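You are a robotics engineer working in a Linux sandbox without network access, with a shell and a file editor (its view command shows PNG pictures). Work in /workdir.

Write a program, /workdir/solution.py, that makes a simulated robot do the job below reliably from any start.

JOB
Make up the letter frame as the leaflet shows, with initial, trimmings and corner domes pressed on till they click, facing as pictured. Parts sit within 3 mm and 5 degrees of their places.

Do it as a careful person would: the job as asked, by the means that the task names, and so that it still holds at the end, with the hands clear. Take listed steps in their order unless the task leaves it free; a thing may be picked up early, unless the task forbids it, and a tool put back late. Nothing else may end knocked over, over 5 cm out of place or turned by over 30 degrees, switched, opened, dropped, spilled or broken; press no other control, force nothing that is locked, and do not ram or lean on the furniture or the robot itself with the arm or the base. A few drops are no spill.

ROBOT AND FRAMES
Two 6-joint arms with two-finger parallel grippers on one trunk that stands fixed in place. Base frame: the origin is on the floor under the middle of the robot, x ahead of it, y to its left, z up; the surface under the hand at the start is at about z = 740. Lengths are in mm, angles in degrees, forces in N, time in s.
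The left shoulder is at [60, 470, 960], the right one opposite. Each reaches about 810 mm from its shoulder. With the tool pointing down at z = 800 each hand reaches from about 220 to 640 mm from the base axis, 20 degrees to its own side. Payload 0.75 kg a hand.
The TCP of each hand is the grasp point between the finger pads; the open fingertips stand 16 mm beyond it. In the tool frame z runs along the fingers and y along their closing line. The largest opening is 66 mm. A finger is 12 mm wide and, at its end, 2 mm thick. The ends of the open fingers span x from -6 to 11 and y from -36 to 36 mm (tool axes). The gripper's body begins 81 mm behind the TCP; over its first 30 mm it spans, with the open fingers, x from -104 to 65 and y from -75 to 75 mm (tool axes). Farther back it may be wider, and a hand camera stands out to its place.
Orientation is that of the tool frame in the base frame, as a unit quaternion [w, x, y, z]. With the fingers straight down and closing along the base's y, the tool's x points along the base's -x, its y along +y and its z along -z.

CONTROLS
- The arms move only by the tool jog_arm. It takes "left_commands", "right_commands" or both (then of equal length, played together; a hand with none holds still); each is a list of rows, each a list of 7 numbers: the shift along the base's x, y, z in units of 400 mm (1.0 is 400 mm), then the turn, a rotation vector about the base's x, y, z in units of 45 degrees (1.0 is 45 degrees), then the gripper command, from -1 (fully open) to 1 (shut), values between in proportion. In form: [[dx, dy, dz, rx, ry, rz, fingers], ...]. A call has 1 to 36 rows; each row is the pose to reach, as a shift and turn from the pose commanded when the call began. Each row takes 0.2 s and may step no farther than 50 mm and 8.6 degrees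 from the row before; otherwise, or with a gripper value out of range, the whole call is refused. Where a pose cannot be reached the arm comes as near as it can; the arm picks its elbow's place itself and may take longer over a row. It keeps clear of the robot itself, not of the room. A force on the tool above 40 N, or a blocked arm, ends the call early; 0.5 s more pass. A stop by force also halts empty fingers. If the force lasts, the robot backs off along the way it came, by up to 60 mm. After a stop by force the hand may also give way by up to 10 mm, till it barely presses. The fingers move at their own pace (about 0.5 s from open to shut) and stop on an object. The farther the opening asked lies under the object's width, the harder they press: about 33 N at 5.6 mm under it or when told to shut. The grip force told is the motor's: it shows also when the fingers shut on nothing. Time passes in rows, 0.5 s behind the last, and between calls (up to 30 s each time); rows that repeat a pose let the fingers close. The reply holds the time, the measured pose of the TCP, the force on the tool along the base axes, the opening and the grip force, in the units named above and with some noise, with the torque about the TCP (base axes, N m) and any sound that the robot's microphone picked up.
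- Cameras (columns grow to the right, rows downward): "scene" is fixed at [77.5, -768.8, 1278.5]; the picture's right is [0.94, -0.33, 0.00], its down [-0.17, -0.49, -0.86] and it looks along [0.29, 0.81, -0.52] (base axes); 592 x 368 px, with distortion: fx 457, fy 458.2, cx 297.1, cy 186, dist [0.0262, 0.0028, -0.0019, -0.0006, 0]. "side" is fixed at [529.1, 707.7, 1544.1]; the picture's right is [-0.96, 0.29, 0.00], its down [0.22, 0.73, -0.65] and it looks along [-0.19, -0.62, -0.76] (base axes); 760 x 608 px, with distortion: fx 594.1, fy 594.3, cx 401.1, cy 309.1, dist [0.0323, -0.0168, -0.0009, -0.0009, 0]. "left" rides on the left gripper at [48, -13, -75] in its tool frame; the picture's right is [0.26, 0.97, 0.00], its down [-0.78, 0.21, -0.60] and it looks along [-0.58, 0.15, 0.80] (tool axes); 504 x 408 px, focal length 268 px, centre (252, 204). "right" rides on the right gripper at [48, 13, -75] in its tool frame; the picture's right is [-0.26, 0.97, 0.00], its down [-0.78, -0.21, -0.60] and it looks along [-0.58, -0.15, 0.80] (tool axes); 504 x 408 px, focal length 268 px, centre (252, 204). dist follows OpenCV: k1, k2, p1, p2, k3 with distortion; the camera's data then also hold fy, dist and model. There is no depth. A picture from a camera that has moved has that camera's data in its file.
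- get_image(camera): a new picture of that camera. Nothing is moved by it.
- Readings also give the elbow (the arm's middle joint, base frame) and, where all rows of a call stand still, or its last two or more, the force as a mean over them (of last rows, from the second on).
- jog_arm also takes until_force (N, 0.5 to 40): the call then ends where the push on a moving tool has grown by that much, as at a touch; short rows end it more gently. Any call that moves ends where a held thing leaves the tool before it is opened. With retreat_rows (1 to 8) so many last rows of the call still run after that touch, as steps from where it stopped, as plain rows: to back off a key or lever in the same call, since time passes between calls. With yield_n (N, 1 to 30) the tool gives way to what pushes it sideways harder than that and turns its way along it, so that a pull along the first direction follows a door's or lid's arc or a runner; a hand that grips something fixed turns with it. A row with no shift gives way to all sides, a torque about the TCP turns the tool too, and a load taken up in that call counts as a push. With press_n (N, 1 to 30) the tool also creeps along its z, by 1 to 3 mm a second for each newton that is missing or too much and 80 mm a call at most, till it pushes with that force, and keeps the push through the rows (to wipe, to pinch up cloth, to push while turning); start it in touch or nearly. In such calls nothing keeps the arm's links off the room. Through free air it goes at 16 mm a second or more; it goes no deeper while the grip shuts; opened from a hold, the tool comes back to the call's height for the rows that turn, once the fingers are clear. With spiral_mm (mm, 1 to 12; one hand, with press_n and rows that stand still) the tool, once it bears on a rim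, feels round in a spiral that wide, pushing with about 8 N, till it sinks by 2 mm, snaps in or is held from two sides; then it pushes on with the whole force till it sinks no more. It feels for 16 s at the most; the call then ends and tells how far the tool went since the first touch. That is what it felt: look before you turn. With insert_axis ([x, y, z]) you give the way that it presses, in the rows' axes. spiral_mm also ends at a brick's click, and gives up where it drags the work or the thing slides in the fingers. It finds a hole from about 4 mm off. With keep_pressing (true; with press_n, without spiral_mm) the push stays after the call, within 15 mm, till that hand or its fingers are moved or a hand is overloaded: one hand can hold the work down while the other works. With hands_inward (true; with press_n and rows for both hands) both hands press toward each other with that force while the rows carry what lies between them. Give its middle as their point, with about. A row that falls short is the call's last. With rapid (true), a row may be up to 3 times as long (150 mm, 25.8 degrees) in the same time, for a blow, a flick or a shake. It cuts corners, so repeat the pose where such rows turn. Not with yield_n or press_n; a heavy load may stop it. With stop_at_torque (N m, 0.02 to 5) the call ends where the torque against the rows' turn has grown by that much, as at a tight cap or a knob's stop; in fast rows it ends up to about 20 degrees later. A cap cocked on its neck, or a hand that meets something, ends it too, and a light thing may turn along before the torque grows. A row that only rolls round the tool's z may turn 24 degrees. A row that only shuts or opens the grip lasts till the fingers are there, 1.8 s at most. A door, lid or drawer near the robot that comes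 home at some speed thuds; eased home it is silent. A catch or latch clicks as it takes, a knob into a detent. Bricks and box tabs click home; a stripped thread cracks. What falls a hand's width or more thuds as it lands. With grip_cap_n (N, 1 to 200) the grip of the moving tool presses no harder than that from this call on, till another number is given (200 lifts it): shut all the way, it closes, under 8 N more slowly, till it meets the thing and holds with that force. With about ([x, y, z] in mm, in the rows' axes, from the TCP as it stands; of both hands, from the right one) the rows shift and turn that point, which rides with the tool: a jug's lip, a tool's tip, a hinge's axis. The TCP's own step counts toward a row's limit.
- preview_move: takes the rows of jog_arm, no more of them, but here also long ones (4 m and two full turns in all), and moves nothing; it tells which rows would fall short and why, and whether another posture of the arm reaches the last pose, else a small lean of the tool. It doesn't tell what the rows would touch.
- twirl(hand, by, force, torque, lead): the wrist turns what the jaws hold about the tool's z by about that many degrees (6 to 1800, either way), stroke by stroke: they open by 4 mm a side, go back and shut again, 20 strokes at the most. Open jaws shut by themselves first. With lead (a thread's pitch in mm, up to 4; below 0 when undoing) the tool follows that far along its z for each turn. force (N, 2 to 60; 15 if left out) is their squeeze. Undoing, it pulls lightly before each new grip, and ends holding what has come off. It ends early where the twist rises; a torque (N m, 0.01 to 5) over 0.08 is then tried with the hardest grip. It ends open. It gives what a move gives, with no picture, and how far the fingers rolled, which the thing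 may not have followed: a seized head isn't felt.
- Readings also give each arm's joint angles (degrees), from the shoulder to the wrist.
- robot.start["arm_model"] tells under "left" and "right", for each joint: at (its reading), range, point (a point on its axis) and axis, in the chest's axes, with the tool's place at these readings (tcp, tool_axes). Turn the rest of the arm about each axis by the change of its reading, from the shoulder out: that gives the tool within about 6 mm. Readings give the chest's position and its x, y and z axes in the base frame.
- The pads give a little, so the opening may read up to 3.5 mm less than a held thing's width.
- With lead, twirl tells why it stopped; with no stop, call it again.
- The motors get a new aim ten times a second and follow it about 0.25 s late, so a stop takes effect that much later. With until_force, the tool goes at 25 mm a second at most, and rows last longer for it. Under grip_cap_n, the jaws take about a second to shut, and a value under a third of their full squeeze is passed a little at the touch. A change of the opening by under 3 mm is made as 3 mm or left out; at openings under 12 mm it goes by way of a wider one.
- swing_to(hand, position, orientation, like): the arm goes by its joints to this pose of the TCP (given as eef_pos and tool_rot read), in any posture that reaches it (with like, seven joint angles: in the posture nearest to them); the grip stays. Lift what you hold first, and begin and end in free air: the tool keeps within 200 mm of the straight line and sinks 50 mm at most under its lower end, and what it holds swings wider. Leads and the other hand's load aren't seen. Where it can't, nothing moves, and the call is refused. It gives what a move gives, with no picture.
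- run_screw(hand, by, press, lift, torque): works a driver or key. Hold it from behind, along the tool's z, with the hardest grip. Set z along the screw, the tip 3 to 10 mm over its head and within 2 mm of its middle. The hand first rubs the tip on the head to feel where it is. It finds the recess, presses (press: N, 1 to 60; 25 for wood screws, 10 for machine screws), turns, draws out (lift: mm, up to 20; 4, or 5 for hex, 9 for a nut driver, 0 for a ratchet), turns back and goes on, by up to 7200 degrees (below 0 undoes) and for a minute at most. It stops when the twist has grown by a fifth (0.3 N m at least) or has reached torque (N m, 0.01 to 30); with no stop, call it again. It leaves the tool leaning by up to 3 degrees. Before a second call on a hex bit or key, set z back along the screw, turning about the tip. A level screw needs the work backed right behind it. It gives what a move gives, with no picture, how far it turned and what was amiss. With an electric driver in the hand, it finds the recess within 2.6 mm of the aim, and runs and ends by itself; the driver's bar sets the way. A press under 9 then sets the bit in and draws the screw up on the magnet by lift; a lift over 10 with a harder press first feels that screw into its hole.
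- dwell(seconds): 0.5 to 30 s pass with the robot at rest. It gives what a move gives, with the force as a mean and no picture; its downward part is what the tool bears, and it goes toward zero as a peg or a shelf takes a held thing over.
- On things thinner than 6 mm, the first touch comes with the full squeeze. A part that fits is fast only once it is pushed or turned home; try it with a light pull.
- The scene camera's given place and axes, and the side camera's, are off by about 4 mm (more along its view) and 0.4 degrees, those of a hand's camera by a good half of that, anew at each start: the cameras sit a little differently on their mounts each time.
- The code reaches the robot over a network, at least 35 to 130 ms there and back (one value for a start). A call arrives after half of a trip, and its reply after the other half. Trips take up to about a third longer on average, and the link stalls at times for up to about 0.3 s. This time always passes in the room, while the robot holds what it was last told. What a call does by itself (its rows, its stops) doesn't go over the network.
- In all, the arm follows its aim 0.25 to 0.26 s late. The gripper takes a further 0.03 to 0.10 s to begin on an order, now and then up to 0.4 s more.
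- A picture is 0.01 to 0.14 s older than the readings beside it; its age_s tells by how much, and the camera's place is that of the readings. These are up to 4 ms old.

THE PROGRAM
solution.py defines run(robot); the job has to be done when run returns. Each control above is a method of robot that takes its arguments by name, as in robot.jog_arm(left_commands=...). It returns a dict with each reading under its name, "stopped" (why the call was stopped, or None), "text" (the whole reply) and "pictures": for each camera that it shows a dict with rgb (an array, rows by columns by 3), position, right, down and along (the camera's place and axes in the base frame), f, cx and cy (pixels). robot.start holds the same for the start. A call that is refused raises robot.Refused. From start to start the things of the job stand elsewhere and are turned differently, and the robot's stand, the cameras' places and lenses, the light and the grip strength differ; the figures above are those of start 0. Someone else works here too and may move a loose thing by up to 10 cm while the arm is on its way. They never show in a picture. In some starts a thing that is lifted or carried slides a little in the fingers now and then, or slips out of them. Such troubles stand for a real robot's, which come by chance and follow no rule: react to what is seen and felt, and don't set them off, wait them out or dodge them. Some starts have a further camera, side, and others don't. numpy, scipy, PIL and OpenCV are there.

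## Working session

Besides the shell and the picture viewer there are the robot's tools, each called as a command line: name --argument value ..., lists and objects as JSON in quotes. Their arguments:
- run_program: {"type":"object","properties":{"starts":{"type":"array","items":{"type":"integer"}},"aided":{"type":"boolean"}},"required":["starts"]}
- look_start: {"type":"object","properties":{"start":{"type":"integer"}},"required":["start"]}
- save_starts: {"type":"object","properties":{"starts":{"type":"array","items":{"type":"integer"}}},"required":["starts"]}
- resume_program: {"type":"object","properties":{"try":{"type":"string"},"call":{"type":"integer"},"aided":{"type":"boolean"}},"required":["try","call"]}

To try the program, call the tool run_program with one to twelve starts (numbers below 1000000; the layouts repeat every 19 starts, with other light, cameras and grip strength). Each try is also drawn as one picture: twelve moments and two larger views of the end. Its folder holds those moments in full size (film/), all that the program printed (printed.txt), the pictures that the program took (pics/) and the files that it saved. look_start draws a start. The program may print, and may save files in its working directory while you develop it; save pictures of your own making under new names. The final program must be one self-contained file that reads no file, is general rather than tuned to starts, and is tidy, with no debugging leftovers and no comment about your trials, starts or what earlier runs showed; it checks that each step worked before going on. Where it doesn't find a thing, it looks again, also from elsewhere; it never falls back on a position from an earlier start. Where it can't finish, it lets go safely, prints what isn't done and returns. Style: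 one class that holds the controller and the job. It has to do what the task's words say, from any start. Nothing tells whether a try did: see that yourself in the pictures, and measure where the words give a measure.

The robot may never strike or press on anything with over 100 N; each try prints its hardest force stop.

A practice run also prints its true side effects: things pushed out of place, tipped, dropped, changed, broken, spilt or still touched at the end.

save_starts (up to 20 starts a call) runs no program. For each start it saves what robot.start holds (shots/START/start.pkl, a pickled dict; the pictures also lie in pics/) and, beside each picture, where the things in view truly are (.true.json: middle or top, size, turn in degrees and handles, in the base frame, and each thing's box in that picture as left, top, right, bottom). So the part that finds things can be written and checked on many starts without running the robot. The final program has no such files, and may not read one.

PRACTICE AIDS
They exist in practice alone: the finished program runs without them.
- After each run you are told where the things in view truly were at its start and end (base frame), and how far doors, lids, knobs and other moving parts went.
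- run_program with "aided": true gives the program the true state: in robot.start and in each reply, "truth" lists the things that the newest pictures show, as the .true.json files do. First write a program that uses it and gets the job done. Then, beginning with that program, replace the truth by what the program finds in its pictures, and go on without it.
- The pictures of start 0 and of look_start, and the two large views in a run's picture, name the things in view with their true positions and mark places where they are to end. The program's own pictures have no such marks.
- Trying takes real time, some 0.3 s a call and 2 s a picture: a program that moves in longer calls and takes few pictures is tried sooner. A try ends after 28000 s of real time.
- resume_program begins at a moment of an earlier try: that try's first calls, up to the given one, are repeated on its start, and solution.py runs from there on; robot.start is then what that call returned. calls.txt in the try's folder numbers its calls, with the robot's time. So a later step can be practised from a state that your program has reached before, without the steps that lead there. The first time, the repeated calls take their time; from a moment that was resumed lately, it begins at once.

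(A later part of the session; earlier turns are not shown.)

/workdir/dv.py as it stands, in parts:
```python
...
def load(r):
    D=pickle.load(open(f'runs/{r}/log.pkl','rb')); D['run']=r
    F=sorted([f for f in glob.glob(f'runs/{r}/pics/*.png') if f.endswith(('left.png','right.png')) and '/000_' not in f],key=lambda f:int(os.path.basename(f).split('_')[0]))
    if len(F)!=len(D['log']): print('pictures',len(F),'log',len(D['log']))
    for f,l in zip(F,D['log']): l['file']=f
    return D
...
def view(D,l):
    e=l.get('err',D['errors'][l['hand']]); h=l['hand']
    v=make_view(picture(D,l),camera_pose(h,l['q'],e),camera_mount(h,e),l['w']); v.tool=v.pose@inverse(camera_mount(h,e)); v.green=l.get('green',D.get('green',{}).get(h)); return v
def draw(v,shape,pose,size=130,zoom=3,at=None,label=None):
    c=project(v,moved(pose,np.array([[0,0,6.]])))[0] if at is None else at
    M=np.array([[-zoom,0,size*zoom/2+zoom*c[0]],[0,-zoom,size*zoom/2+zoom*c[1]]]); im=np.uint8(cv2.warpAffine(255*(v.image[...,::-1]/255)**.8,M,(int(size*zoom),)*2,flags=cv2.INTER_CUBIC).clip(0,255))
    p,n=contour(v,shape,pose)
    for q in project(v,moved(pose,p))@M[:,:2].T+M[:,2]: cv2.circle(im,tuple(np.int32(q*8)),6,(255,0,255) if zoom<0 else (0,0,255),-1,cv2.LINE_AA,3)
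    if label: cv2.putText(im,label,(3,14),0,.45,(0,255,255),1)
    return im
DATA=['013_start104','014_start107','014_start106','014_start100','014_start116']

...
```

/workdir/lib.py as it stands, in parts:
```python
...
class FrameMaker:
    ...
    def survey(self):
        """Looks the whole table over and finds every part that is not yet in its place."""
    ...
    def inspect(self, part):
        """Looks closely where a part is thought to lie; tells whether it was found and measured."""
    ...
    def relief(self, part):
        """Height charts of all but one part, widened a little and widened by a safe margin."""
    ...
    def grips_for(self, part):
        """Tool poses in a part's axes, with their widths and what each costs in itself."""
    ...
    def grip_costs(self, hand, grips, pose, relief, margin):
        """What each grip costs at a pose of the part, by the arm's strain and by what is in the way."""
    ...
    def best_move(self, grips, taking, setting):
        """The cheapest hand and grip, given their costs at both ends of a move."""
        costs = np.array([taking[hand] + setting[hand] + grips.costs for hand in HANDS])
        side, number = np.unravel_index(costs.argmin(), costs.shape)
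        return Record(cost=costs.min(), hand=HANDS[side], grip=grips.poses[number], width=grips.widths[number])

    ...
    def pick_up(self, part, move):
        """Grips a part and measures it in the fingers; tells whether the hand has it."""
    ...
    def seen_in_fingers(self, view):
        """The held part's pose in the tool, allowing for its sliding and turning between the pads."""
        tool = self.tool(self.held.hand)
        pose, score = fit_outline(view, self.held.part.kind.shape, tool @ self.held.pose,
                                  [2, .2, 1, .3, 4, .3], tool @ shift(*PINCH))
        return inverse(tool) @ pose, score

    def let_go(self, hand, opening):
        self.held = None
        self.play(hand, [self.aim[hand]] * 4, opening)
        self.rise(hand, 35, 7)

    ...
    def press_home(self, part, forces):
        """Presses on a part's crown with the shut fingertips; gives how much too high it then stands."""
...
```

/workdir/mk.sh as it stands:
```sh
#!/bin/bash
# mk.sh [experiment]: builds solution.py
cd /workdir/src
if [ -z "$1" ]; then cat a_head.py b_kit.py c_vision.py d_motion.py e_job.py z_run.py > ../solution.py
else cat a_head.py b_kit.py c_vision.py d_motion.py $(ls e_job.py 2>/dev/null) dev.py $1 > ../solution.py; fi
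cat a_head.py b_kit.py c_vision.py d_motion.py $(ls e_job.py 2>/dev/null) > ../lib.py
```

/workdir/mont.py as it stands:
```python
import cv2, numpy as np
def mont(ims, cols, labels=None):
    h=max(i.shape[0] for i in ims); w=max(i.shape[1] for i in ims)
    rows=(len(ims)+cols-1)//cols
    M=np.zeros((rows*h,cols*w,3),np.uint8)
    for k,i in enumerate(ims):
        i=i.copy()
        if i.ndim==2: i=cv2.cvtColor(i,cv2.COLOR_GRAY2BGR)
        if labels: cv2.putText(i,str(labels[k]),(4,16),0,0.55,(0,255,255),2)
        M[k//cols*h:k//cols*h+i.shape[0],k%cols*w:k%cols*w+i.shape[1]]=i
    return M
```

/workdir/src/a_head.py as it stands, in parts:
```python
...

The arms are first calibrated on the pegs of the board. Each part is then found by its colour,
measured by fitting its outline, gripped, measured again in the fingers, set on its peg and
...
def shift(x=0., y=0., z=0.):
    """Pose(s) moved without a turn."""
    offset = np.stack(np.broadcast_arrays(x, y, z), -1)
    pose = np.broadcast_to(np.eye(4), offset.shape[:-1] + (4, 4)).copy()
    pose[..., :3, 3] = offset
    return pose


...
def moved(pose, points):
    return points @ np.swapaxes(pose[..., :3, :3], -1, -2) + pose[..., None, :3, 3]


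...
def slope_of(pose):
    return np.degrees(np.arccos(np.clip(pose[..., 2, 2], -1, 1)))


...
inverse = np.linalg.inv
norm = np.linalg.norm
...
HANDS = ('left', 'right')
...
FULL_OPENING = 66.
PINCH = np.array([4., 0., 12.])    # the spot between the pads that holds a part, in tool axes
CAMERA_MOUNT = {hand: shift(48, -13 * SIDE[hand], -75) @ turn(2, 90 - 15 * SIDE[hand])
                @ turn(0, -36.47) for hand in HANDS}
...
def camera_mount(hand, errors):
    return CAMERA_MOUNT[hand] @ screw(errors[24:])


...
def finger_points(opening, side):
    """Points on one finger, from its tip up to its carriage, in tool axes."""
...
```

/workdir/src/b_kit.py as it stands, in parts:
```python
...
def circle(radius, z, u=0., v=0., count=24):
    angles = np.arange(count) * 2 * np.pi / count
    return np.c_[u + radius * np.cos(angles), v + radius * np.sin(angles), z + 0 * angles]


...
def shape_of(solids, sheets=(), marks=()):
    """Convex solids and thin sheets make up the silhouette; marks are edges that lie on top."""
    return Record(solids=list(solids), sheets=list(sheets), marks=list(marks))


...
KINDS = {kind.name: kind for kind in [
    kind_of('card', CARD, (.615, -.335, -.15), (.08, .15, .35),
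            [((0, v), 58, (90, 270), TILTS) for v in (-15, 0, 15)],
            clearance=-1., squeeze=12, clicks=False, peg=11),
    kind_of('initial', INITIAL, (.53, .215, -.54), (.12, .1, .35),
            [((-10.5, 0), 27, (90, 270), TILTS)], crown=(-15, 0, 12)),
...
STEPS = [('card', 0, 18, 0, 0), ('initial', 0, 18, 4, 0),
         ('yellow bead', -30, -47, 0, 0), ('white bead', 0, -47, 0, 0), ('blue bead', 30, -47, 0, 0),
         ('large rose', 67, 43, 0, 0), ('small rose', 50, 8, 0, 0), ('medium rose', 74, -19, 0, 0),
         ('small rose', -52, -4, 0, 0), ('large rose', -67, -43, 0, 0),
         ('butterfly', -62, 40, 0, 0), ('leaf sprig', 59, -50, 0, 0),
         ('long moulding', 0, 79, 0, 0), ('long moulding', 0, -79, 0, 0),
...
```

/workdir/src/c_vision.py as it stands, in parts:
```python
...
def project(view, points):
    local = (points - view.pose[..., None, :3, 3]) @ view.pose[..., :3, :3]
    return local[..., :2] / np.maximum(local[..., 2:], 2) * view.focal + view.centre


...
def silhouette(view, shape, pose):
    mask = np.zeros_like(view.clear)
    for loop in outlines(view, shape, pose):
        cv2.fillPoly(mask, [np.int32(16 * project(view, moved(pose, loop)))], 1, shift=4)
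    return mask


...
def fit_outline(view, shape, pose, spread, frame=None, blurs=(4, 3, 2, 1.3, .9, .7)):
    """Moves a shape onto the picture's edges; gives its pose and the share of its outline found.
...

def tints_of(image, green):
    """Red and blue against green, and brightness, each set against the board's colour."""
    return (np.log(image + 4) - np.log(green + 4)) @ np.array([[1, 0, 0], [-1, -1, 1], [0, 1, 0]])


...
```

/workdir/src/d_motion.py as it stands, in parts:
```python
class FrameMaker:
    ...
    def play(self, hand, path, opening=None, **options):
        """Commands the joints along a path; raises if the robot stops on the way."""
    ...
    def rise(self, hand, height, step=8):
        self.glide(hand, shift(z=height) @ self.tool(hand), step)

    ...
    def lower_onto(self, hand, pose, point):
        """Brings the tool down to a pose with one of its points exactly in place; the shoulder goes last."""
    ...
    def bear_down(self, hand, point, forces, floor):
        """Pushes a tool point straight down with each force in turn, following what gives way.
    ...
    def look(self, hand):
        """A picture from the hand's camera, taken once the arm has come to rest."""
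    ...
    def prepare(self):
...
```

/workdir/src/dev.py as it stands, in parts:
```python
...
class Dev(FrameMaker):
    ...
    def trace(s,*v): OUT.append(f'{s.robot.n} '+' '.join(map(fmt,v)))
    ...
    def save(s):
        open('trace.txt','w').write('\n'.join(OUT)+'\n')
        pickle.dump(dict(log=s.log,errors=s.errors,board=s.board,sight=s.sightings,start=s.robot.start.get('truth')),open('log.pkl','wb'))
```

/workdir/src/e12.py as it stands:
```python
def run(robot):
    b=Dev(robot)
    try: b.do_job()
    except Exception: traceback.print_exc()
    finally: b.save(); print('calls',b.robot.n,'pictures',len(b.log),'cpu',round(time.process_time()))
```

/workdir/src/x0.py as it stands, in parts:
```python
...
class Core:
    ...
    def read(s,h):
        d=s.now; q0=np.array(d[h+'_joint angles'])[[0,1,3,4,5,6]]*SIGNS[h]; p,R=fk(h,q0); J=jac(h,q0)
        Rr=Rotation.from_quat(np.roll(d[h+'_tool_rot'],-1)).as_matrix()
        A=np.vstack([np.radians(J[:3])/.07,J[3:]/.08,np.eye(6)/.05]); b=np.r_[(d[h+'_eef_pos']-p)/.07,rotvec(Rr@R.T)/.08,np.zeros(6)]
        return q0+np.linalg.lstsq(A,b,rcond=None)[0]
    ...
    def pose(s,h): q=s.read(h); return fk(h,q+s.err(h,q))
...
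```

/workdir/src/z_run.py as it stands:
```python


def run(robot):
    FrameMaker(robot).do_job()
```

View /workdir/v/a.png

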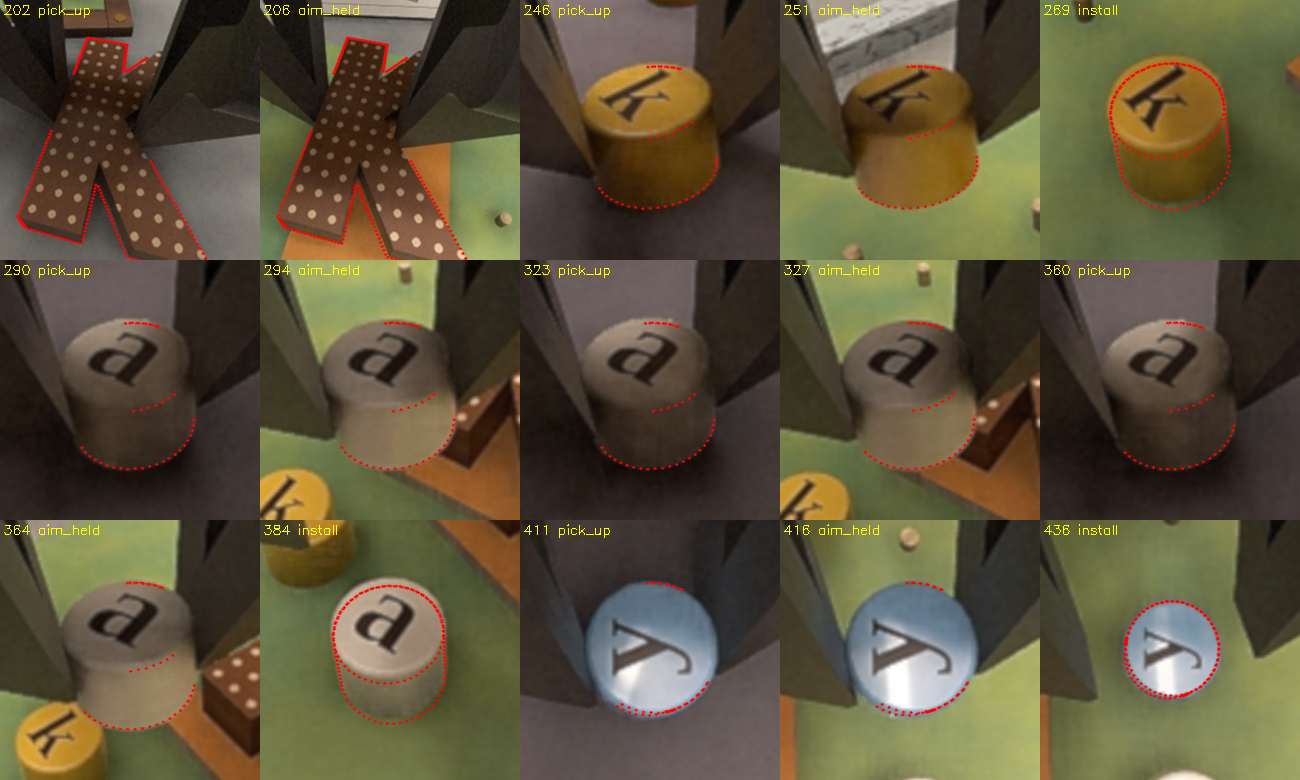

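```bash
cd /workdir; cat > src/e13.py <<'E'
def run(robot):
    b=Dev(robot); s=b
    try:
        s.parts = [Record(kind=KINDS[name], pose=None, done=False, regrips=0) for name, *_ in STEPS]
        s.prepare(); s.survey(); seen=set()
        for part in s.parts[5:12]:
            k=part.kind; s.tag=k.name; s.trace('=====',k.name); first=k.name not in seen; seen.add(k.name); k.squeeze=10 if first else 16
            if not s.inspect(part): continue
            if first:
                s.press_home(part,range(6,37,5)); s.inspect(part)
            grips=s.grips_for(part); rel=s.relief(part); c={h:s.grip_costs(h,grips,part.pose,rel,14) for h in HANDS}
            move=s.best_move(grips,c,c); h=move.hand; s.trace('tilt',180-slope_of(move.grip))
            if not s.pick_up(part,move): continue
            s.trace('force',s.now[h+'_gripper_force'])
            held=s.held; s.rise(h,30); v=s.look(h); seen2,sc=s.seen_in_fingers(v); s.trace('lifted',sc,(seen2-held.seen)[:3,3],s.now[h+'_gripper_width'])
            tool=part.pose@inverse(held.pose); s.lower_onto(h,shift(z=1.5)@tool,held.pose[:3,3])
            s.bear_down(h,held.pose[:3,3],[(f,np.inf) for f in (3,5,7,9,11,14,17)],700); s.look(h); s.held=None
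            for cap in (14,18,22,26,30,200):
                s.play(h,[s.aim[h]]*3,move.width+8); s.play(h,[s.aim[h]]*8,0,grip_cap_n=cap); s.trace('cap',cap,s.now[h+'_gripper_width'],s.now[h+'_gripper_force'])
                if 'crack' in s.now['text']: break
            s.let_go(h,move.width+10)
    except Exception: traceback.print_exc()
    finally: b.save(); print('calls',b.robot.n,'pictures',len(b.log),'cpu',round(time.process_time()))
E
./mk.sh e13.py
```

```text
(no output)
```

run_program --starts '[19,21]' --aided true

```text
start 19: the program ran to its end; ended at 1082 s after 646 calls; force stops 0; side effects: lf cream broken; lf cream broken; picture: runs/019_start19/film.png
truly, at the start (base frame, mm): long moulding middle [425.0, 238.0, 746.0], turned 1.0 degrees; short moulding middle [295.0, 308.0, 746.0], turned 7.0 degrees; long moulding middle [326.0, 381.0, 746.0], turned 168.0 degrees; short moulding middle [455.0, 456.0, 746.0], turned -8.0 degrees; mount card middle [265.0, 158.0, 752.0], turned -4.0 degrees; dotted initial middle [283.0, -49.0, 746.0], turned -108.0 degrees; corner dome middle [298.0, -162.0, 751.0], turned -97.0 degrees; corner dome middle [277.0, -335.0, 751.0], turned -97.0 degrees; corner dome middle [351.0, -227.0, 751.0], turned -97.0 degrees; corner dome middle [404.0, -292.0, 751.0], turned -97.0 degrees; large rose middle [411.0, -234.0, 755.0], turned -97.0 degrees; large rose middle [284.0, -277.0, 755.0], turned -27.0 degrees; small rose middle [358.0, -169.0, 753.0], turned -67.0 degrees; small rose middle [456.0, -356.0, 753.0], turned 43.0 degrees; medium rose middle [337.0, -342.0, 754.0], turned -87.0 degrees; leaf sprig middle [484.0, -191.0, 753.0], turned -47.0 degrees
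truly, at the end (base frame, mm): long moulding middle [425.0, 238.0, 746.0], turned 1.0 degrees; short moulding middle [295.0, 308.0, 746.0], turned 7.0 degrees; long moulding middle [326.0, 381.0, 746.0], turned 168.0 degrees; short moulding middle [455.0, 456.0, 746.0], turned -8.0 degrees; mount card middle [265.0, 158.0, 752.0], turned -4.0 degrees; dotted initial middle [283.0, -49.0, 746.0], turned -108.0 degrees; corner dome middle [310.0, -151.0, 751.0], turned -98.0 degrees; corner dome middle [288.0, -323.0, 751.0], turned -98.0 degrees; corner dome middle [362.0, -217.0, 751.0], turned -98.0 degrees; corner dome middle [414.0, -282.0, 751.0], turned -98.0 degrees; large rose middle [423.0, -225.0, 755.0], turned -98.0 degrees; large rose middle [296.0, -267.0, 755.0], turned -28.0 degrees; small rose middle [365.0, -160.0, 753.0], turned -53.0 degrees; small rose middle [467.0, -347.0, 753.0], turned 46.0 degrees; medium rose middle [344.0, -332.0, 754.0], turned -89.0 degrees; leaf sprig middle [498.0, -181.0, 753.0], turned -50.0 degrees
calls 646 pictures 81 cpu 32

start 21: the program ran to its end; ended at 887 s after 532 calls; force stops 0; side effects: lf cream broken; picture: runs/019_start21/film.png
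truly, at the start (base frame, mm): long moulding middle [493.0, 406.0, 746.0], turned 8.0 degrees; short moulding middle [312.0, 166.0, 746.0], turned -90.0 degrees; long moulding middle [457.0, 470.0, 746.0], turned 179.0 degrees; short moulding middle [539.0, 278.0, 746.0], turned 140.0 degrees; mount card middle [377.0, 102.0, 752.0], turned -8.0 degrees; dotted initial middle [351.0, -5.0, 746.0], turned -67.0 degrees; corner dome middle [394.0, -172.0, 751.0], turned -95.0 degrees; corner dome middle [378.0, -345.0, 751.0], turned -95.0 degrees; corner dome middle [449.0, -235.0, 751.0], turned -95.0 degrees; corner dome middle [503.0, -299.0, 751.0], turned -95.0 degrees; large rose middle [508.0, -241.0, 755.0], turned -95.0 degrees; large rose middle [383.0, -287.0, 755.0], turned -25.0 degrees; small rose middle [454.0, -178.0, 753.0], turned -65.0 degrees; small rose middle [557.0, -362.0, 753.0], turned 45.0 degrees; medium rose middle [437.0, -351.0, 754.0], turned -85.0 degrees; leaf sprig middle [580.0, -196.0, 753.0], turned -45.0 degrees
truly, at the end (base frame, mm): long moulding middle [493.0, 406.0, 746.0], turned 8.0 degrees; short moulding middle [312.0, 166.0, 746.0], turned -90.0 degrees; long moulding middle [457.0, 470.0, 746.0], turned 179.0 degrees; short moulding middle [539.0, 278.0, 746.0], turned 140.0 degrees; mount card middle [377.0, 102.0, 752.0], turned -8.0 degrees; dotted initial middle [351.0, -5.0, 746.0], turned -67.0 degrees; corner dome middle [389.0, -169.0, 751.0], turned -96.0 degrees; corner dome middle [373.0, -343.0, 751.0], turned -95.0 degrees; corner dome middle [444.0, -233.0, 751.0], turned -96.0 degrees; corner dome middle [498.0, -296.0, 751.0], turned -96.0 degrees; large rose middle [502.0, -239.0, 755.0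], turned -109.0 degrees; large rose middle [379.0, -286.0, 755.0], turned -25.0 degrees; small rose middle [451.0, -173.0, 753.0], turned -66.0 degrees; small rose middle [555.0, -360.0, 753.0], turned 45.0 degrees; medium rose middle [437.0, -347.0, 754.0], turned -86.0 degrees; leaf sprig middle [576.0, -195.0, 753.0], turned -44.0 degrees
calls 532 pictures 73 cpu 31
```

```bash
cd /workdir; for r in runs/019*; do echo $r; grep -v "inspect\|above\|survey" $r/trace.txt | cut -c1-200 | awk '{ if ($2=="cap") printf " | %s %s %s", $3,$4,$5; else printf "\n%s", $0 }'; done
```

```text
runs/019_start19

114 left 12 rms 0.23 [-0.1 0.7 -0.1 0.5 0.3 0.0 0.0 -0.2 0.7 0.9 -0.2 0.0] [1.0 3.1 3.9 -0.3 0.1 0.0]
114 right 12 rms 0.20 [1.2 -0.1 -0.4 -1.6 1.0 -0.6 -0.0 -0.3 -0.6 -1.8 -0.2 0.0] [-0.7 1.5 2.3 -0.2 0.0 0.0]
114 board [436.5 69.0 747.8] -90.09
137 ===== large rose
157    push -0.7/6 -0.8/7 -0.9/10 -1.1/16 -1.2/27 -1.2/27 -1.3/31 -1.3/31 -0.7/9 side [-1.2 -0.2]
158 pressed right 0.80 [-0.8 -0.0 -0.4] 0.71 0
162 tilt 5.00
172    push -0.1/12 -0.0/3 side [-0.1 -0.1]
177 shut 0.97 27.30 0.81 [-0.9 -0.0 0.8] -0.33
178 force 7.80
181 lifted 0.85 [0.2 -0.0 -0.1] 27.30
196    push -0.7/4 -0.8/6 -1.0/8 -1.0/9 -1.1/9 -1.2/9 -2.0/10 -2.5/12 -3.0/17 -3.0/9 side [-0.7 -0.6] | 14 26.50 12.60 | 18 26.10 16.50 | 22 26.10 19.60 | 26 25.70 24.20
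   >> 208 heard: crack | 30 22.60 33.00
210 ===== small rose
230    push -2.7/9 -2.8/15 -2.8/15 -2.8/23 -2.9/22 -2.9/27 -3.0/35 -3.0/37 -2.6/6 side [-0.5 -0.4]
231 pressed right 0.89 [0.6 0.4 -0.2] 0.73 0
234 tilt 0.00
243    push -0.1/9 -0.0/4 side [0.1 -0.0]
251 shut 1.08 21.80 0.77 [0.7 0.1 0.6] 0.25
252 force 8.50
255 lifted 0.72 [0.2 0.1 -0.3] 21.80
270    push 0.0/6 0.0/7 -0.5/10 -1.7/6 -2.1/14 -2.2/16 -2.2/19 -2.2/19 -2.0/8 side [0.3 0.1] | 14 20.30 12.90 | 18 20.70 15.50 | 22 20.30 19.60 | 26 20.30 25.90 | 30 19.50 32.60 | 200 19.90 32.90
286 ===== medium rose
308    push -0.3/11 -0.5/14 -0.8/17 -0.9/22 -1.0/26 -1.0/27 -1.3/36 -0.6/9 side [0.4 -0.2]
309 pressed right 0.84 [0.3 0.1 -1.0] 0.18 0
312 tilt 5.00
328    push -0.0/8 0.1/2 side [-0.2 0.9]
333 shut 1.17 23.80 0.65 [-0.1 0.1 0.7] -0.85
334 force 9.10
337 lifted 0.75 [0.2 -0.0 -0.0] 23.80
352    push 0.0/7 -0.1/7 -0.1/8 -0.4/11 -0.4/11 -0.5/10 -1.9/11 -2.2/12 -2.1/5 side [-0.3 0.2] | 14 23.80 12.10 | 18 23.40 15.00 | 22 23.40 19.50 | 26 23.00 25.80 | 30 21.40 32.70 | 200 21.40 32.70
368 ===== small rose
371 tilt 0.00
386    push 0.0/7 0.1/2 side [-0.0 -0.0]
394 shut 0.88 21.40 0.74 [0.5 0.1 0.3] -0.43
395 force 13.90
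398 lifted 0.61 [1.3 0.1 -0.5] 21.40
413    push -1.5/2 -2.5/5 -2.5/8 -2.6/9 -2.6/10 -2.9/14 -2.9/14 -3.0/14 -3.1/14 -3.0/8 side [-0.8 -0.4] | 14 21.40 13.00 | 18 20.70 16.30 | 22 20.70 19.80 | 26 20.70 27.40 | 30 19.90 33.20 | 200 20.30 33.50
429 ===== large rose
433 tilt 0.00
442    push -0.1/7 -0.1/2 side [0.5 -0.2]
452 shut 1.26 27.70 0.77 [-1.6 0.2 1.1] 0.65
453 force 14.60
456 lifted 0.77 [-0.3 -0.2 0.3] 27.70
468    push -0.1/7 -0.1/6 -0.1/10 -0.2/14 -0.2/8 -0.2/12 -0.3/14 -0.1/3 side [0.1 0.0] | 14 27.70 11.10 | 18 27.30 16.80 | 22 27.30 18.40 | 26 26.50 23.50
   >> 480 heard: crack | 30 23.40 33.30
482 ===== butterfly
509    push -0.2/8 -0.3/14 -0.5/20 -0.6/23 -0.7/26 -0.8/31 -0.9/35 -0.2/8 side [-0.0 -0.4]
510 pressed right 0.70 [0.4 -0.0 -0.2] 1.22 0
513 tilt 10.00
526    push -0.1/7 0.1/2 side [-0.2 0.1]
532 shut 1.08 25.70 0.49 [0.7 1.0 -0.1] 2.60
533 force 7.90
536 lifted 0.55 [0.3 0.1 -0.5] 25.70
550    push -0.1/7 -0.2/8 -0.3/10 -0.8/10 -1.8/10 -1.9/12 -2.0/14 -2.1/18 -1.8/7 side [0.5 0.1] | 14 25.40 12.20 | 18 25.40 15.90 | 22 25.40 19.20 | 26 25.00 26.10 | 30 24.20 32.80 | 200 24.20 33.00
566 ===== leaf sprig
590    push -0.2/15 -0.2/16 -0.2/18 -0.3/21 -0.4/27 -0.4/29 -0.5/33 -0.0/4 side [0.0 -0.1]
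591 pressed right 0.76 [-0.0 -0.2 -1.6] 0.63 0
594 tilt 40.00
605    push -0.1/7 0.1/3 side [0.1 -0.4]
613 shut 1.79 14.00 0.70 [-1.6 0.2 2.9] 0.05
614 force 9.40
617 lifted 0.93 [-0.2 -0.0 0.0] 14.00
630    push -0.1/5 -0.2/6 -0.4/8 -0.6/9 -2.2/9 -2.3/11 -2.4/14 -2.5/17 -1.9/2 side [0.7 0.7] | 14 14.00 11.60 | 18 14.00 18.20 | 22 14.00 19.00 | 26 13.70 25.20 | 30 13.70 33.10 | 200 13.70 33.20runs/019_start21

106 left 12 rms 0.24 [0.3 -0.5 0.5 -1.7 0.8 1.1 -0.0 -0.1 0.5 -1.2 -0.6 0.0] [1.7 1.0 3.9 -0.3 0.1 0.1]
106 right 12 rms 0.35 [-2.0 -0.4 -0.1 0.7 4.8 -3.7 0.0 -1.0 -0.2 -3.1 -2.7 -0.0] [-0.8 1.7 4.6 -0.0 0.1 0.0]
106 board [531.6 64.6 748.0] -90.58
130 ===== large rose
154    push -4.4/2 -6.3/11 -6.5/15 -6.5/13 -6.7/17 -6.8/16 -6.9/23 -7.2/29 -7.4/33 -6.0/9 side [-2.1 -1.9]
155 pressed right 0.83 [0.6 0.7 -0.1] -3.37 0
158 tilt 0.00
167    push -3.9/2 -4.3/11 -4.1/8 side [-0.8 -0.8]
173 shut -2.67 27.80 0.53 [0.7 -0.2 -0.3] -0.74
174 force 8.70
177 lifted 0.76 [0.1 0.0 -0.1] 27.80
193    push -2.4/2 -2.9/6 -2.9/7 -4.5/8 -4.5/9 -4.6/12 -4.9/14 -5.0/21 -5.0/16 -4.7/4 side [-0.8 -0.0] | 14 26.20 12.90 | 18 25.90 15.70 | 22 25.90 19.70 | 26 24.60 23.10
   >> 205 heard: crack | 30 20.80 33.10
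207 ===== small rose
230    push -5.1/2 -6.4/15 -6.3/12 -6.5/17 -6.6/20 -6.7/24 -6.8/23 -7.0/32 -7.2/31 -6.0/2 side [-0.5 -0.1]
231 pressed right 0.82 [0.5 0.6 -0.5] -2.80 0
234 tilt 0.00
255    push -1.3/4 -1.4/7 -1.6/4 side [-0.4 -0.1]
259 shut -1.57 21.80 0.48 [-0.3 -0.2 1.3] -0.04
260 force 8.10
263 lifted 0.68 [-0.0 0.0 0.0] 21.80
284    push -1.3/3 -3.5/3 -3.7/7 -3.7/9 -4.3/9 -5.3/9 -5.6/10 -5.7/9 -6.7/14 -6.7/17 -6.8/18 -6.1/2 side [0.0 0.5] | 14 21.80 12.10 | 18 21.40 16.50 | 22 21.40 19.80 | 26 21.10 25.30 | 30 19.80 32.70 | 200 19.50 33.30
300 ===== medium rose
320    push -2.7/3 -3.0/10 -3.3/15 -3.5/19 -3.9/26 -3.9/30 -3.9/31 -4.0/33 -2.7/9 side [-0.8 0.4]
321 pressed right 0.84 [-0.2 0.2 -0.6] -3.30 0
324 tilt 0.00
334    push -0.8/4 -0.8/5 -0.6/2 side [-0.4 -0.2]
338 shut -2.17 24.30 0.55 [-0.4 -0.0 -0.0] -0.71
339 force 7.60
342 lifted 0.71 [0.1 0.0 0.1] 24.30
362    push -1.6/2 -2.6/2 -3.2/5 -3.4/8 -3.8/10 -4.2/10 -5.2/9 -5.3/10 -5.4/13 -5.5/16 -5.6/18 -5.1/9 side [-1.9 -0.1] | 14 23.00 13.90 | 18 23.00 16.80 | 22 23.00 20.00 | 26 23.00 25.50 | 30 21.10 32.90 | 200 20.80 32.90
379 ===== small rose
382 tilt 0.00
395    push -3.2/3 -5.2/5 -5.5/9 -4.7/2 side [-1.3 -0.1]
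402 shut -2.85 21.80 0.37 [-0.0 -0.7 1.9] -2.03
404 ===== large rose
407 tilt 0.00
417    push -1.4/5 -1.5/8 -1.4/6 side [-0.7 -0.4]
421 shut -1.87 27.20 0.44 [0.3 -0.1 0.5] 0.11
423 ===== butterfly
451    push -5.9/2 -7.5/11 -7.6/12 -7.7/14 -7.9/17 -8.3/22 -8.6/26 -8.7/29 -8.9/32 -7.1/1 side [-1.2 -0.0]
452 pressed right 0.64 [0.6 0.7 0.4] -2.99 0
455 tilt 0.00
469    push -2.8/7 -3.0/10 -2.7/7 side [-1.0 -0.3]
474 shut -2.75 26.20 0.34 [1.6 0.9 2.2] -2.48
476 ===== leaf sprig
499    push -3.3/11 -3.4/12 -3.7/19 -3.8/20 -4.0/24 -4.1/28 -4.3/26 -4.2/27 -3.0/2 side [-0.9 -0.5]
500 pressed right 0.75 [1.1 0.1 -0.6] -3.23 0
503 tilt 15.00
524    push -0.5/10 0.0/2 side [0.5 -0.0]
530 shut -2.24 14.40 0.11 [-0.9 3.3 -0.4] 0.32
```

```bash
cd /workdir; grep -h "inspect\|above" runs/019_start19/trace.txt | cut -c1-120; cat > t30.py <<'E'
from dv import *
D=load('019_start21')
ims=[]
L=D['log']
for i,l in enumerate(L):
    if l['n'] in (173,259,338,402,421,474,530,177,263,342):
        v=view(D,l); k=KINDS[l['name']]
        c=[p for n,p,d in l['parts'] if n==l['name']]; p=min(c,key=lambda p:norm(p[:2,3]-v.tool[:2,3]))
        p=v.tool@l['held'][1] if l['held'] else fit_outline(v,k.shape,shift(z=-2.4)@p,[3,3,.1,.1,.1,8])[0]
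        ims.append(draw(v,k.shape,p,size=150,zoom=1.75,label=f"{l['n']} {l['tag']}"))
cv2.imwrite('v/a.png',np.vstack([np.hstack(ims[i:i+5]) for i in (0,5)]))
E
python3 t30.py | cut -c1-400
```

```text
140 inspect large rose 0.52 0.89 [283.2 -278.1 744.0] -27.14 [1.2 -0.1]
162 inspect large rose 0.52 0.88 [283.3 -277.9 744.0] -27.08 [0.1 0.2]
165 above right 0.88 [0.2 0.1 -0.3] -0.00
213 inspect small rose 0.67 0.90 [356.8 -170.2 744.0] -67.10 [0.8 -0.2]
234 inspect small rose 0.67 0.89 [357.4 -169.2 744.0] -67.20 [0.6 1.0]
237 above right 0.88 [0.1 -0.8 -0.1] -0.00
289 inspect medium rose 0.43 0.88 [344.7 -337.4 744.0] -87.45 [10.7 6.6]
312 inspect medium rose 0.42 0.89 [344.9 -337.3 744.0] -87.16 [0.2 0.0]
315 above right 0.84 [0.5 0.1 -0.9] -0.00
371 inspect small rose 0.49 0.91 [465.2 -349.5 744.0] 42.16 [11.2 8.5]
375 above right 0.87 [-0.3 0.0 -0.2] 0.00
433 inspect large rose 0.48 0.89 [422.9 -226.6 744.0] -97.99 [14.9 9.4]
437 above right 0.86 [-0.3 -0.3 -0.2] 0.00
485 inspect butterfly 0.40 0.71 [472.8 -292.7 744.0] -133.09 [12.8 7.3]
513 inspect butterfly 0.38 0.73 [473.1 -292.5 744.0] -132.97 [0.2 0.2]
517 above right 0.69 [-0.4 -0.5 -1.2] -0.30
570 inspect leaf sprig 0.47 0.76 [488.5 -176.5 744.0] -48.39 [14.5 11.5]
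594 inspect leaf sprig 0.52 0.77 [488.4 -176.6 744.0] -48.89 [-0.1 -0.1]
597 above right 0.76 [0.5 -0.9 0.4] -0.44
```

View /workdir/v/a.png

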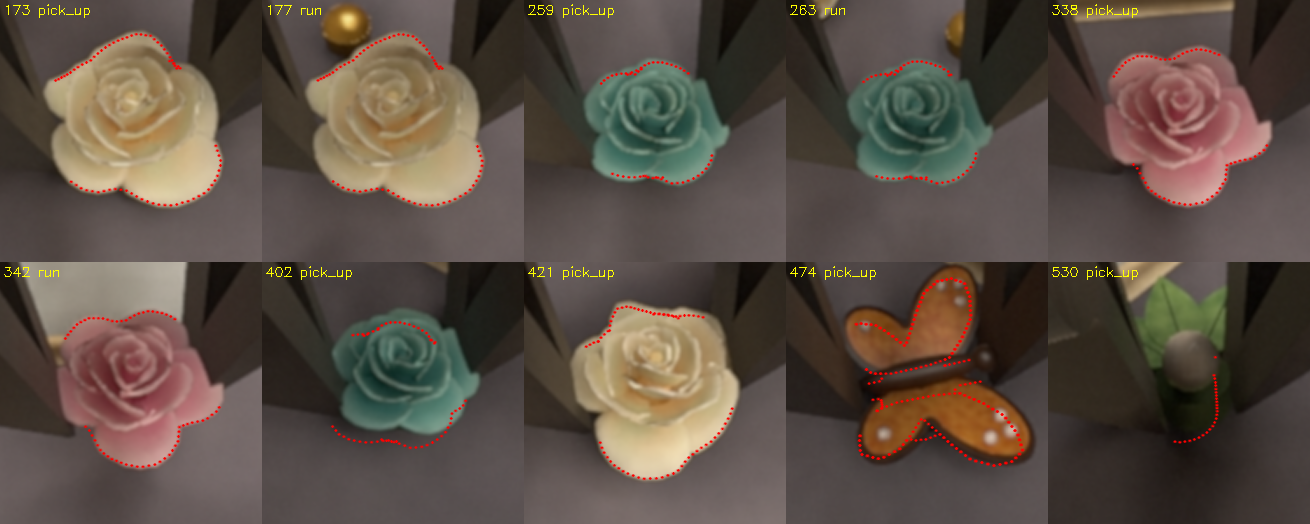

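```bash
cd /workdir; cat > t31.py <<'E'
from dv import *
ims=[]
for r in DATA+['018_start19','019_start19','019_start21']:
    D=load(r)
    for h in HANDS:
        L=[l for l in D['log'] if l['hand']==h and l['tag'] in('cal','calibrate') and l['w']>65]
        I=np.array([cv2.imread(l['file']) for l in L]).astype(np.float32); m=np.percentile(I.mean(-1),75,axis=0)
        e=D['errors'][h]; v=Record(pose=camera_mount(h,e),focal=267.5,centre=np.array([251.5,203.5]))
        print(r,h,len(L),e[24:],L[0].get('focal'))
        if r in ('019_start19','019_start21','014_start116'):
          for sd in (1,-1):
            P=project(v,finger_points(66,sd)); c=project(Record(**{**vars(v),'pose':CAMERA_MOUNT[h]}),finger_points(66,sd)[:12]).mean(0); z=4
            M=np.array([[z,0,160-z*c[0]],[0,z,160-z*c[1]]]); im=cv2.cvtColor(np.uint8(cv2.warpAffine(np.clip(m*1.6,0,255),M,(320,320),flags=cv2.INTER_CUBIC).clip(0,255)),cv2.COLOR_GRAY2BGR)
            for q in P[:36]@M[:,:2].T+M[:,2]: cv2.circle(im,tuple(np.int32(q*8)),12,(0,0,255),-1,cv2.LINE_AA,3)
            cv2.putText(im,r+h,(3,14),0,.45,(0,255,255),1); ims.append(im)
cv2.imwrite('v/a.png',np.vstack([np.hstack(ims[i:i+4]) for i in (0,4,8)]))
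E
python3 t31.py; cat runs/019_start21/pics/*right.json | head -c 700
```

```text
013_start104 left 13 [ 0.84 -0.87  6.33  0.06 -0.15 -0.08] None
013_start104 right 11 [ 0.46  2.17 -0.97  0.45  0.23  0.16] None
014_start107 left 15 [-1.92 -1.37  2.17 -0.11 -0.09  0.01] None
014_start107 right 11 [ 1.83  1.32  2.47 -0.01  0.01 -0.  ] None
014_start106 left 12 [-0.05  0.24  3.11 -0.13 -0.17 -0.11] None
014_start106 right 12 [-1.34  2.9   1.6  -0.12 -0.24 -0.09] None
014_start100 left 13 [-0.53  1.81  1.03  0.18  0.13  0.06] None
014_start100 right 12 [ 2.54  1.25 -3.14 -0.18 -0.13 -0.08] None
014_start116 left 14 [ 1.54 -1.88  3.24  0.08 -0.19 -0.16] None
014_start116 right 23 [ 2.35  1.41 -1.79 -0.19 -0.07 -0.15] None
018_start19 left 15 [ 0.97  3.02  4.02 -0.28  0.1   0.06] 267.5
018_start19 right 13 [-0.59  2.14  1.61 -0.06 -0.01 -0.  ] 267.5
019_start19 left 16 [ 1.03  3.09  3.89 -0.31  0.08  0.04] 267.5
019_start19 right 13 [-0.66  1.47  2.29 -0.17  0.03  0.03] 267.5
019_start21 left 15 [ 1.65  1.04  3.91 -0.26  0.12  0.07] 267.5
019_start21 right 13 [-0.79  1.71  4.57 -0.02  0.05  0.01] 267.5
{"position": [311.8, -203.3, 1104.0], "right": [0.2549, 0.967, -0.0075], "down": [0.781, -0.2012, 0.5912], "along": [0.5702, -0.1566, -0.8065], "f": 267.5, "cx": 252.0, "cy": 204.0, "age_s": 0.031}{"position": [245.0, -395.1, 1024.0], "right": [0.0878, 0.9961, -0.0076], "down": [0.8082, -0.0669, 0.5851], "along": [0.5823, -0.0575, -0.8109], "f": 267.5, "cx": 252.0, "cy": 204.0, "age_s": 0.019}{"position": [341.2, -21.1, 942.4], "right": [-0.4256, 0.905, 0.007], "down": [0.7188, 0.3333, 0.6101], "along": [0.5498, 0.2646, -0.7923], "f": 267.5, "cx": 252.0, "cy": 204.0, "age_s": 0.033}{"position": [404.7, -162.0, 885.4], "right": [-0.9057, 0.3987, 0.1441], "down": [0.2222, 0.157,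 0.9622], "alon
```

View /workdir/v/a.png

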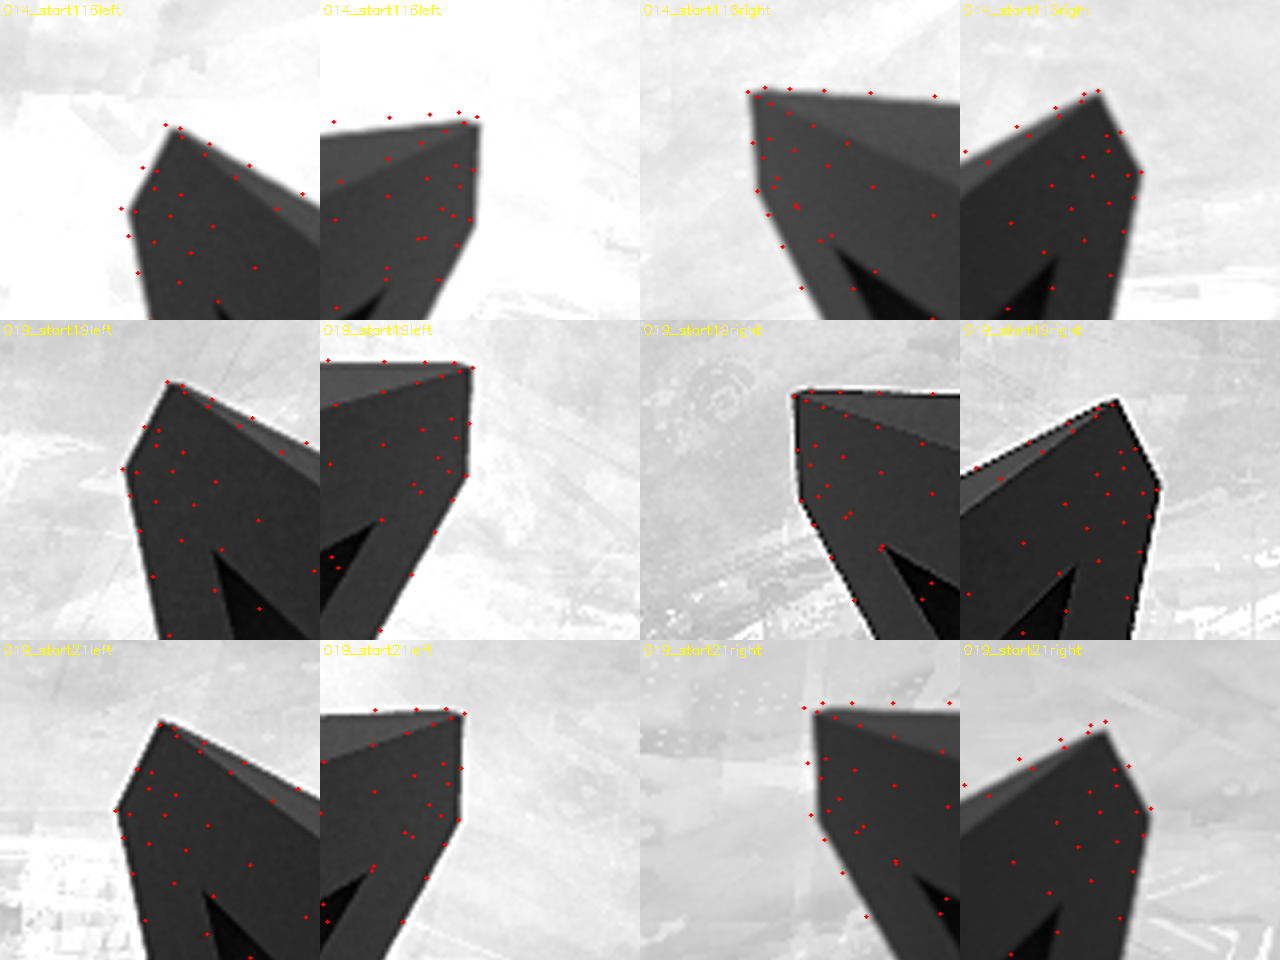

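```bash
cd /workdir; python3 - <<'E'
import re
p='src/c_vision.py'; s=open(p).read()
s=s.replace('''def tints_of(image, green):''','''def fingertips_in(views, mount):
    """Pixels of both open fingertips, from pictures in which only the fingers stay the same."""
    still = Record(**{**vars(views[0]), 'pose': mount, 'light': np.percentile([view.light for view in views], 75, 0)})
    still.light, pixels = np.float32(still.light), []
    for side, tip in zip((1, -1), OPEN_TIPS):
        still.clear = cv2.circle(np.zeros_like(still.clear), np.int32(project(still, tip[None])[0]), 30, 1, -1)
        blade = shape_of([finger_points(FULL_OPENING, side)[:-12]])
        pose, score = fit_outline(still, blade, np.eye(4), [3, 3, .01, .01, .01, .01], shift(*tip))
        pixels.append(project(still, moved(pose, tip[None]))[0] if score > .5 else (np.nan, np.nan))
    return np.array(pixels)


def tints_of(image, green):''')
open(p,'w').write(s)
p='src/a_head.py'; s=open(p).read()
s=s.replace('''CAMERA_MOUNT = {''','''OPEN_TIPS = np.array([[3.3, 33, 16.5], [3.3, -33, 16.5]])
CAMERA_MOUNT = {''')
open(p,'w').write(s)
E
./mk.sh e12.py; cat > t31.py <<'E'
from dv import *
R={}
for r in DATA+['018_start19','019_start19','019_start21']:
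    D=load(r)
    for h in HANDS:
        L=[l for l in D['log'] if l['hand']==h and l['tag'] in('cal','calibrate') and l['w']>65]
        V=[view(D,l) for l in L]; e=D['errors'][h]; m=camera_mount(h,e)
        px=fingertips_in(V,m); px0=fingertips_in(V,CAMERA_MOUNT[h]); px1=fingertips_in(V[:6],m); v=Record(pose=m,focal=267.5,centre=V[0].centre); d=px-project(v,OPEN_TIPS); R.setdefault(h,[]).append(d.ravel())
        print(r,h,e[24:27],d.ravel(),(px0-px).ravel(),(px1-px).ravel())
for h in R: print(h,np.mean(R[h],0),np.std(R[h],0))
E
python3 t31.py
```

```text
013_start104 left [ 0.84 -0.87  6.33] [-0.2   0.59 -1.11  0.88] [ 0.25 -0.75   nan   nan] [-0.01 -0.01 -0.04 -0.01]
013_start104 right [ 0.46  2.17 -0.97] [0.97 3.37 1.44 3.51] [0.14 0.11 0.03 0.12] [ 0.02 -0.01 -0.01  0.01]
014_start107 left [-1.92 -1.37  2.17] [-0.76 -0.09  0.28 -0.7 ] [-0.03 -0.28  0.14 -0.26] [-0.02  0.    0.01 -0.01]
014_start107 right [1.83 1.32 2.47] [0.87 1.07 1.07 1.9 ] [-0.02 -0.18  0.12 -0.12] [-0.    0.01 -0.03 -0.02]
014_start106 left [-0.05  0.24  3.11] [-0.84  1.51 -0.31  1.3 ] [-0.08 -0.21  0.11 -0.27] [-0.01 -0.01  0.01 -0.  ]
014_start106 right [-1.34  2.9   1.6 ] [0.6  3.86 0.08 3.75] [0.97 3.73 0.22 0.1 ] [ 0.01  0.01  0.01 -0.01]
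014_start100 left [-0.53  1.81  1.03] [-0.24  1.03  0.25  1.24] [-0.06 -0.04 -0.02 -0.06] [ 0.    0.   -0.02  0.07]
014_start100 right [ 2.54  1.25 -3.14] [ 1.5  -0.78  0.97  0.63] [ 0.27  0.63 -0.02  0.38] [-0.04 -0.01 -0.   -0.  ]
014_start116 left [ 1.54 -1.88  3.24] [0.95 0.56 1.72 1.63] [ 0.1  -0.46  0.18 -0.64] [-0.03 -0.02 -0.02 -0.01]
014_start116 right [ 2.35  1.41 -1.79] [-0.14  0.22  1.16  0.41] [0.19 0.48 0.07 0.3 ] [ 0.01 -0.   -0.01  0.01]
018_start19 left [0.97 3.02 4.02] [-0.38 -0.33  0.57 -0.29] [-0.62  2.81   nan   nan] [-0.01 -0.02  0.02  0.  ]
018_start19 right [-0.59  2.14  1.61] [-0.15  0.17  1.1  -0.41] [ 0.84  2.96  0.32 -0.07] [-0.   -0.07  0.05 -0.04]
019_start19 left [1.03 3.09 3.89] [-0.22 -0.08  0.54 -0.05] [-0.62  2.89   nan   nan] [ 0.   -0.01 -0.01  0.01]
019_start19 right [-0.66  1.47  2.29] [-0.66 -0.53  1.75 -1.44] [  nan   nan  0.22 -0.07] [-0.   -0.04 -0.02  0.12]
019_start21 left [1.65 1.04 3.91] [-0.48 -1.03  0.35  0.37] [-0.15 -0.26 -0.6   2.69] [-0.01 -0.   -0.01  0.02]
019_start21 right [-0.79  1.71  4.57] [1.36 1.14 0.69 1.72] [ 0.8   3.11  0.16 -0.3 ] [-0.04  0.01 -0.01  0.01]
left [-0.27  0.27  0.29  0.55] [0.51 0.76 0.75 0.79]
right [0.54 1.07 1.03 1.26] [0.73 1.61 0.46 1.7 ]
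```

```bash
cd /workdir; python3 - <<'E'
p='src/c_vision.py'; s=open(p).read()
a=s.index('def fingertips_in'); b=s.index('def tints_of')
s=s[:a]+'''def fingertips_in(views, mount):
    """Pixels of both open fingertips, from pictures in which only the dark fingers stay the same."""
    still = np.percentile([view.light[..., 1] for view in views], 80, 0)
    mounted, pixels = Record(**{**vars(views[0]), 'pose': mount}), []
    for side, tip in zip((1, -1), OPEN_TIPS):
        blade = shape_of([finger_points(FULL_OPENING, side)[:-12]])
        guess = project(mounted, tip[None])[0]
        mounted.clear = cv2.circle(np.zeros_like(mounted.clear), np.int32(guess), 30, 1, -1)
        bright = np.median(still[mounted.clear > silhouette(mounted, blade, np.eye(4))])
        mounted.light = np.float32(np.clip(still / bright, .3, .75))[..., None].repeat(3, -1)
        pose, score = fit_outline(mounted, blade, np.eye(4), [9, 9, .01, .01, .01, .01], shift(*tip),
                                  (6, 4, 3, 2, 2, 1.3, .9, .7))
        pixels.append(project(mounted, moved(pose, tip[None]))[0] if score > .5 else guess)
    return np.array(pixels)


'''+s[b:]
open(p,'w').write(s)
E
./mk.sh e12.py;python3 t31.py
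```

```text
013_start104 left [ 0.84 -0.87  6.33] [-0.13  0.65 -1.17  0.92] [ 0.24 -0.69  0.35 -0.82] [ 0.06 -0.16  0.03 -0.02]
013_start104 right [ 0.46  2.17 -0.97] [0.83 3.37 1.35 3.66] [0.22 0.12 0.08 0.18] [ 0.06  0.01  0.04 -0.03]
014_start107 left [-1.92 -1.37  2.17] [-0.74 -0.03  0.22 -0.63] [-0.03 -0.16  0.14 -0.29] [-0.02 -0.01  0.02 -0.04]
014_start107 right [1.83 1.32 2.47] [0.89 1.11 1.05 1.98] [ 0.08 -0.09  0.07 -0.07] [-0.11 -0.04 -0.02  0.01]
014_start106 left [-0.05  0.24  3.11] [-0.83  1.59 -0.32  1.32] [-0.1  -0.18  0.14 -0.29] [0.05 0.03 0.1  0.04]
014_start106 right [-1.34  2.9   1.6 ] [ 0.66  3.87 -0.11  4.02] [-0.05 -0.07  0.18  0.13] [ 0.01 -0.01  0.17 -0.1 ]
014_start100 left [-0.53  1.81  1.03] [-0.23  1.08  0.22  1.33] [-0.06 -0.03  0.01 -0.1 ] [ 0.02 -0.01  0.04  0.  ]
014_start100 right [ 2.54  1.25 -3.14] [ 1.55 -0.65  1.01  0.73] [ 0.29  0.62 -0.02  0.39] [-0.   -0.01  0.07  0.11]
014_start116 left [ 1.54 -1.88  3.24] [0.96 0.5  1.68 1.65] [ 0.05 -0.46  0.15 -0.63] [-0.03 -0.14 -0.01  0.08]
014_start116 right [ 2.35  1.41 -1.79] [-0.05  0.31  1.14  0.45] [0.25 0.48 0.06 0.32] [-0.02 -0.04  0.04  0.08]
018_start19 left [0.97 3.02 4.02] [-0.33 -0.27  0.54 -0.32] [-0.27 -0.09  0.09  0.02] [ 0.01 -0.08  0.02  0.01]
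018_start19 right [-0.59  2.14  1.61] [-0.07  0.19  1.06 -0.23] [0.02 0.01 0.1  0.07] [-0.06 -0.03 -0.03  0.03]
019_start19 left [1.03 3.09 3.89] [-0.17 -0.    0.49 -0.07] [-0.27 -0.06  0.08  0.06] [ 0.   -0.12  0.04  0.02]
019_start19 right [-0.66  1.47  2.29] [-0.61 -0.58  1.7  -1.23] [-0.04 -0.04  0.1  -0.07] [-0.07  0.   -0.04  0.  ]
019_start21 left [1.65 1.04 3.91] [-0.42 -0.96  0.33  0.36] [-0.12 -0.26  0.24 -0.31] [ 0.06 -0.19 -0.01 -0.04]
019_start21 right [-0.79  1.71  4.57] [1.38 1.15 0.7  1.85] [-0.2  -0.38  0.15 -0.25] [ 0.07  0.14 -0.02 -0.02]
left [-0.23  0.32  0.25  0.57] [0.51 0.75 0.75 0.8 ]
right [0.57 1.1  0.99 1.4 ] [0.71 1.59 0.5  1.71]
```

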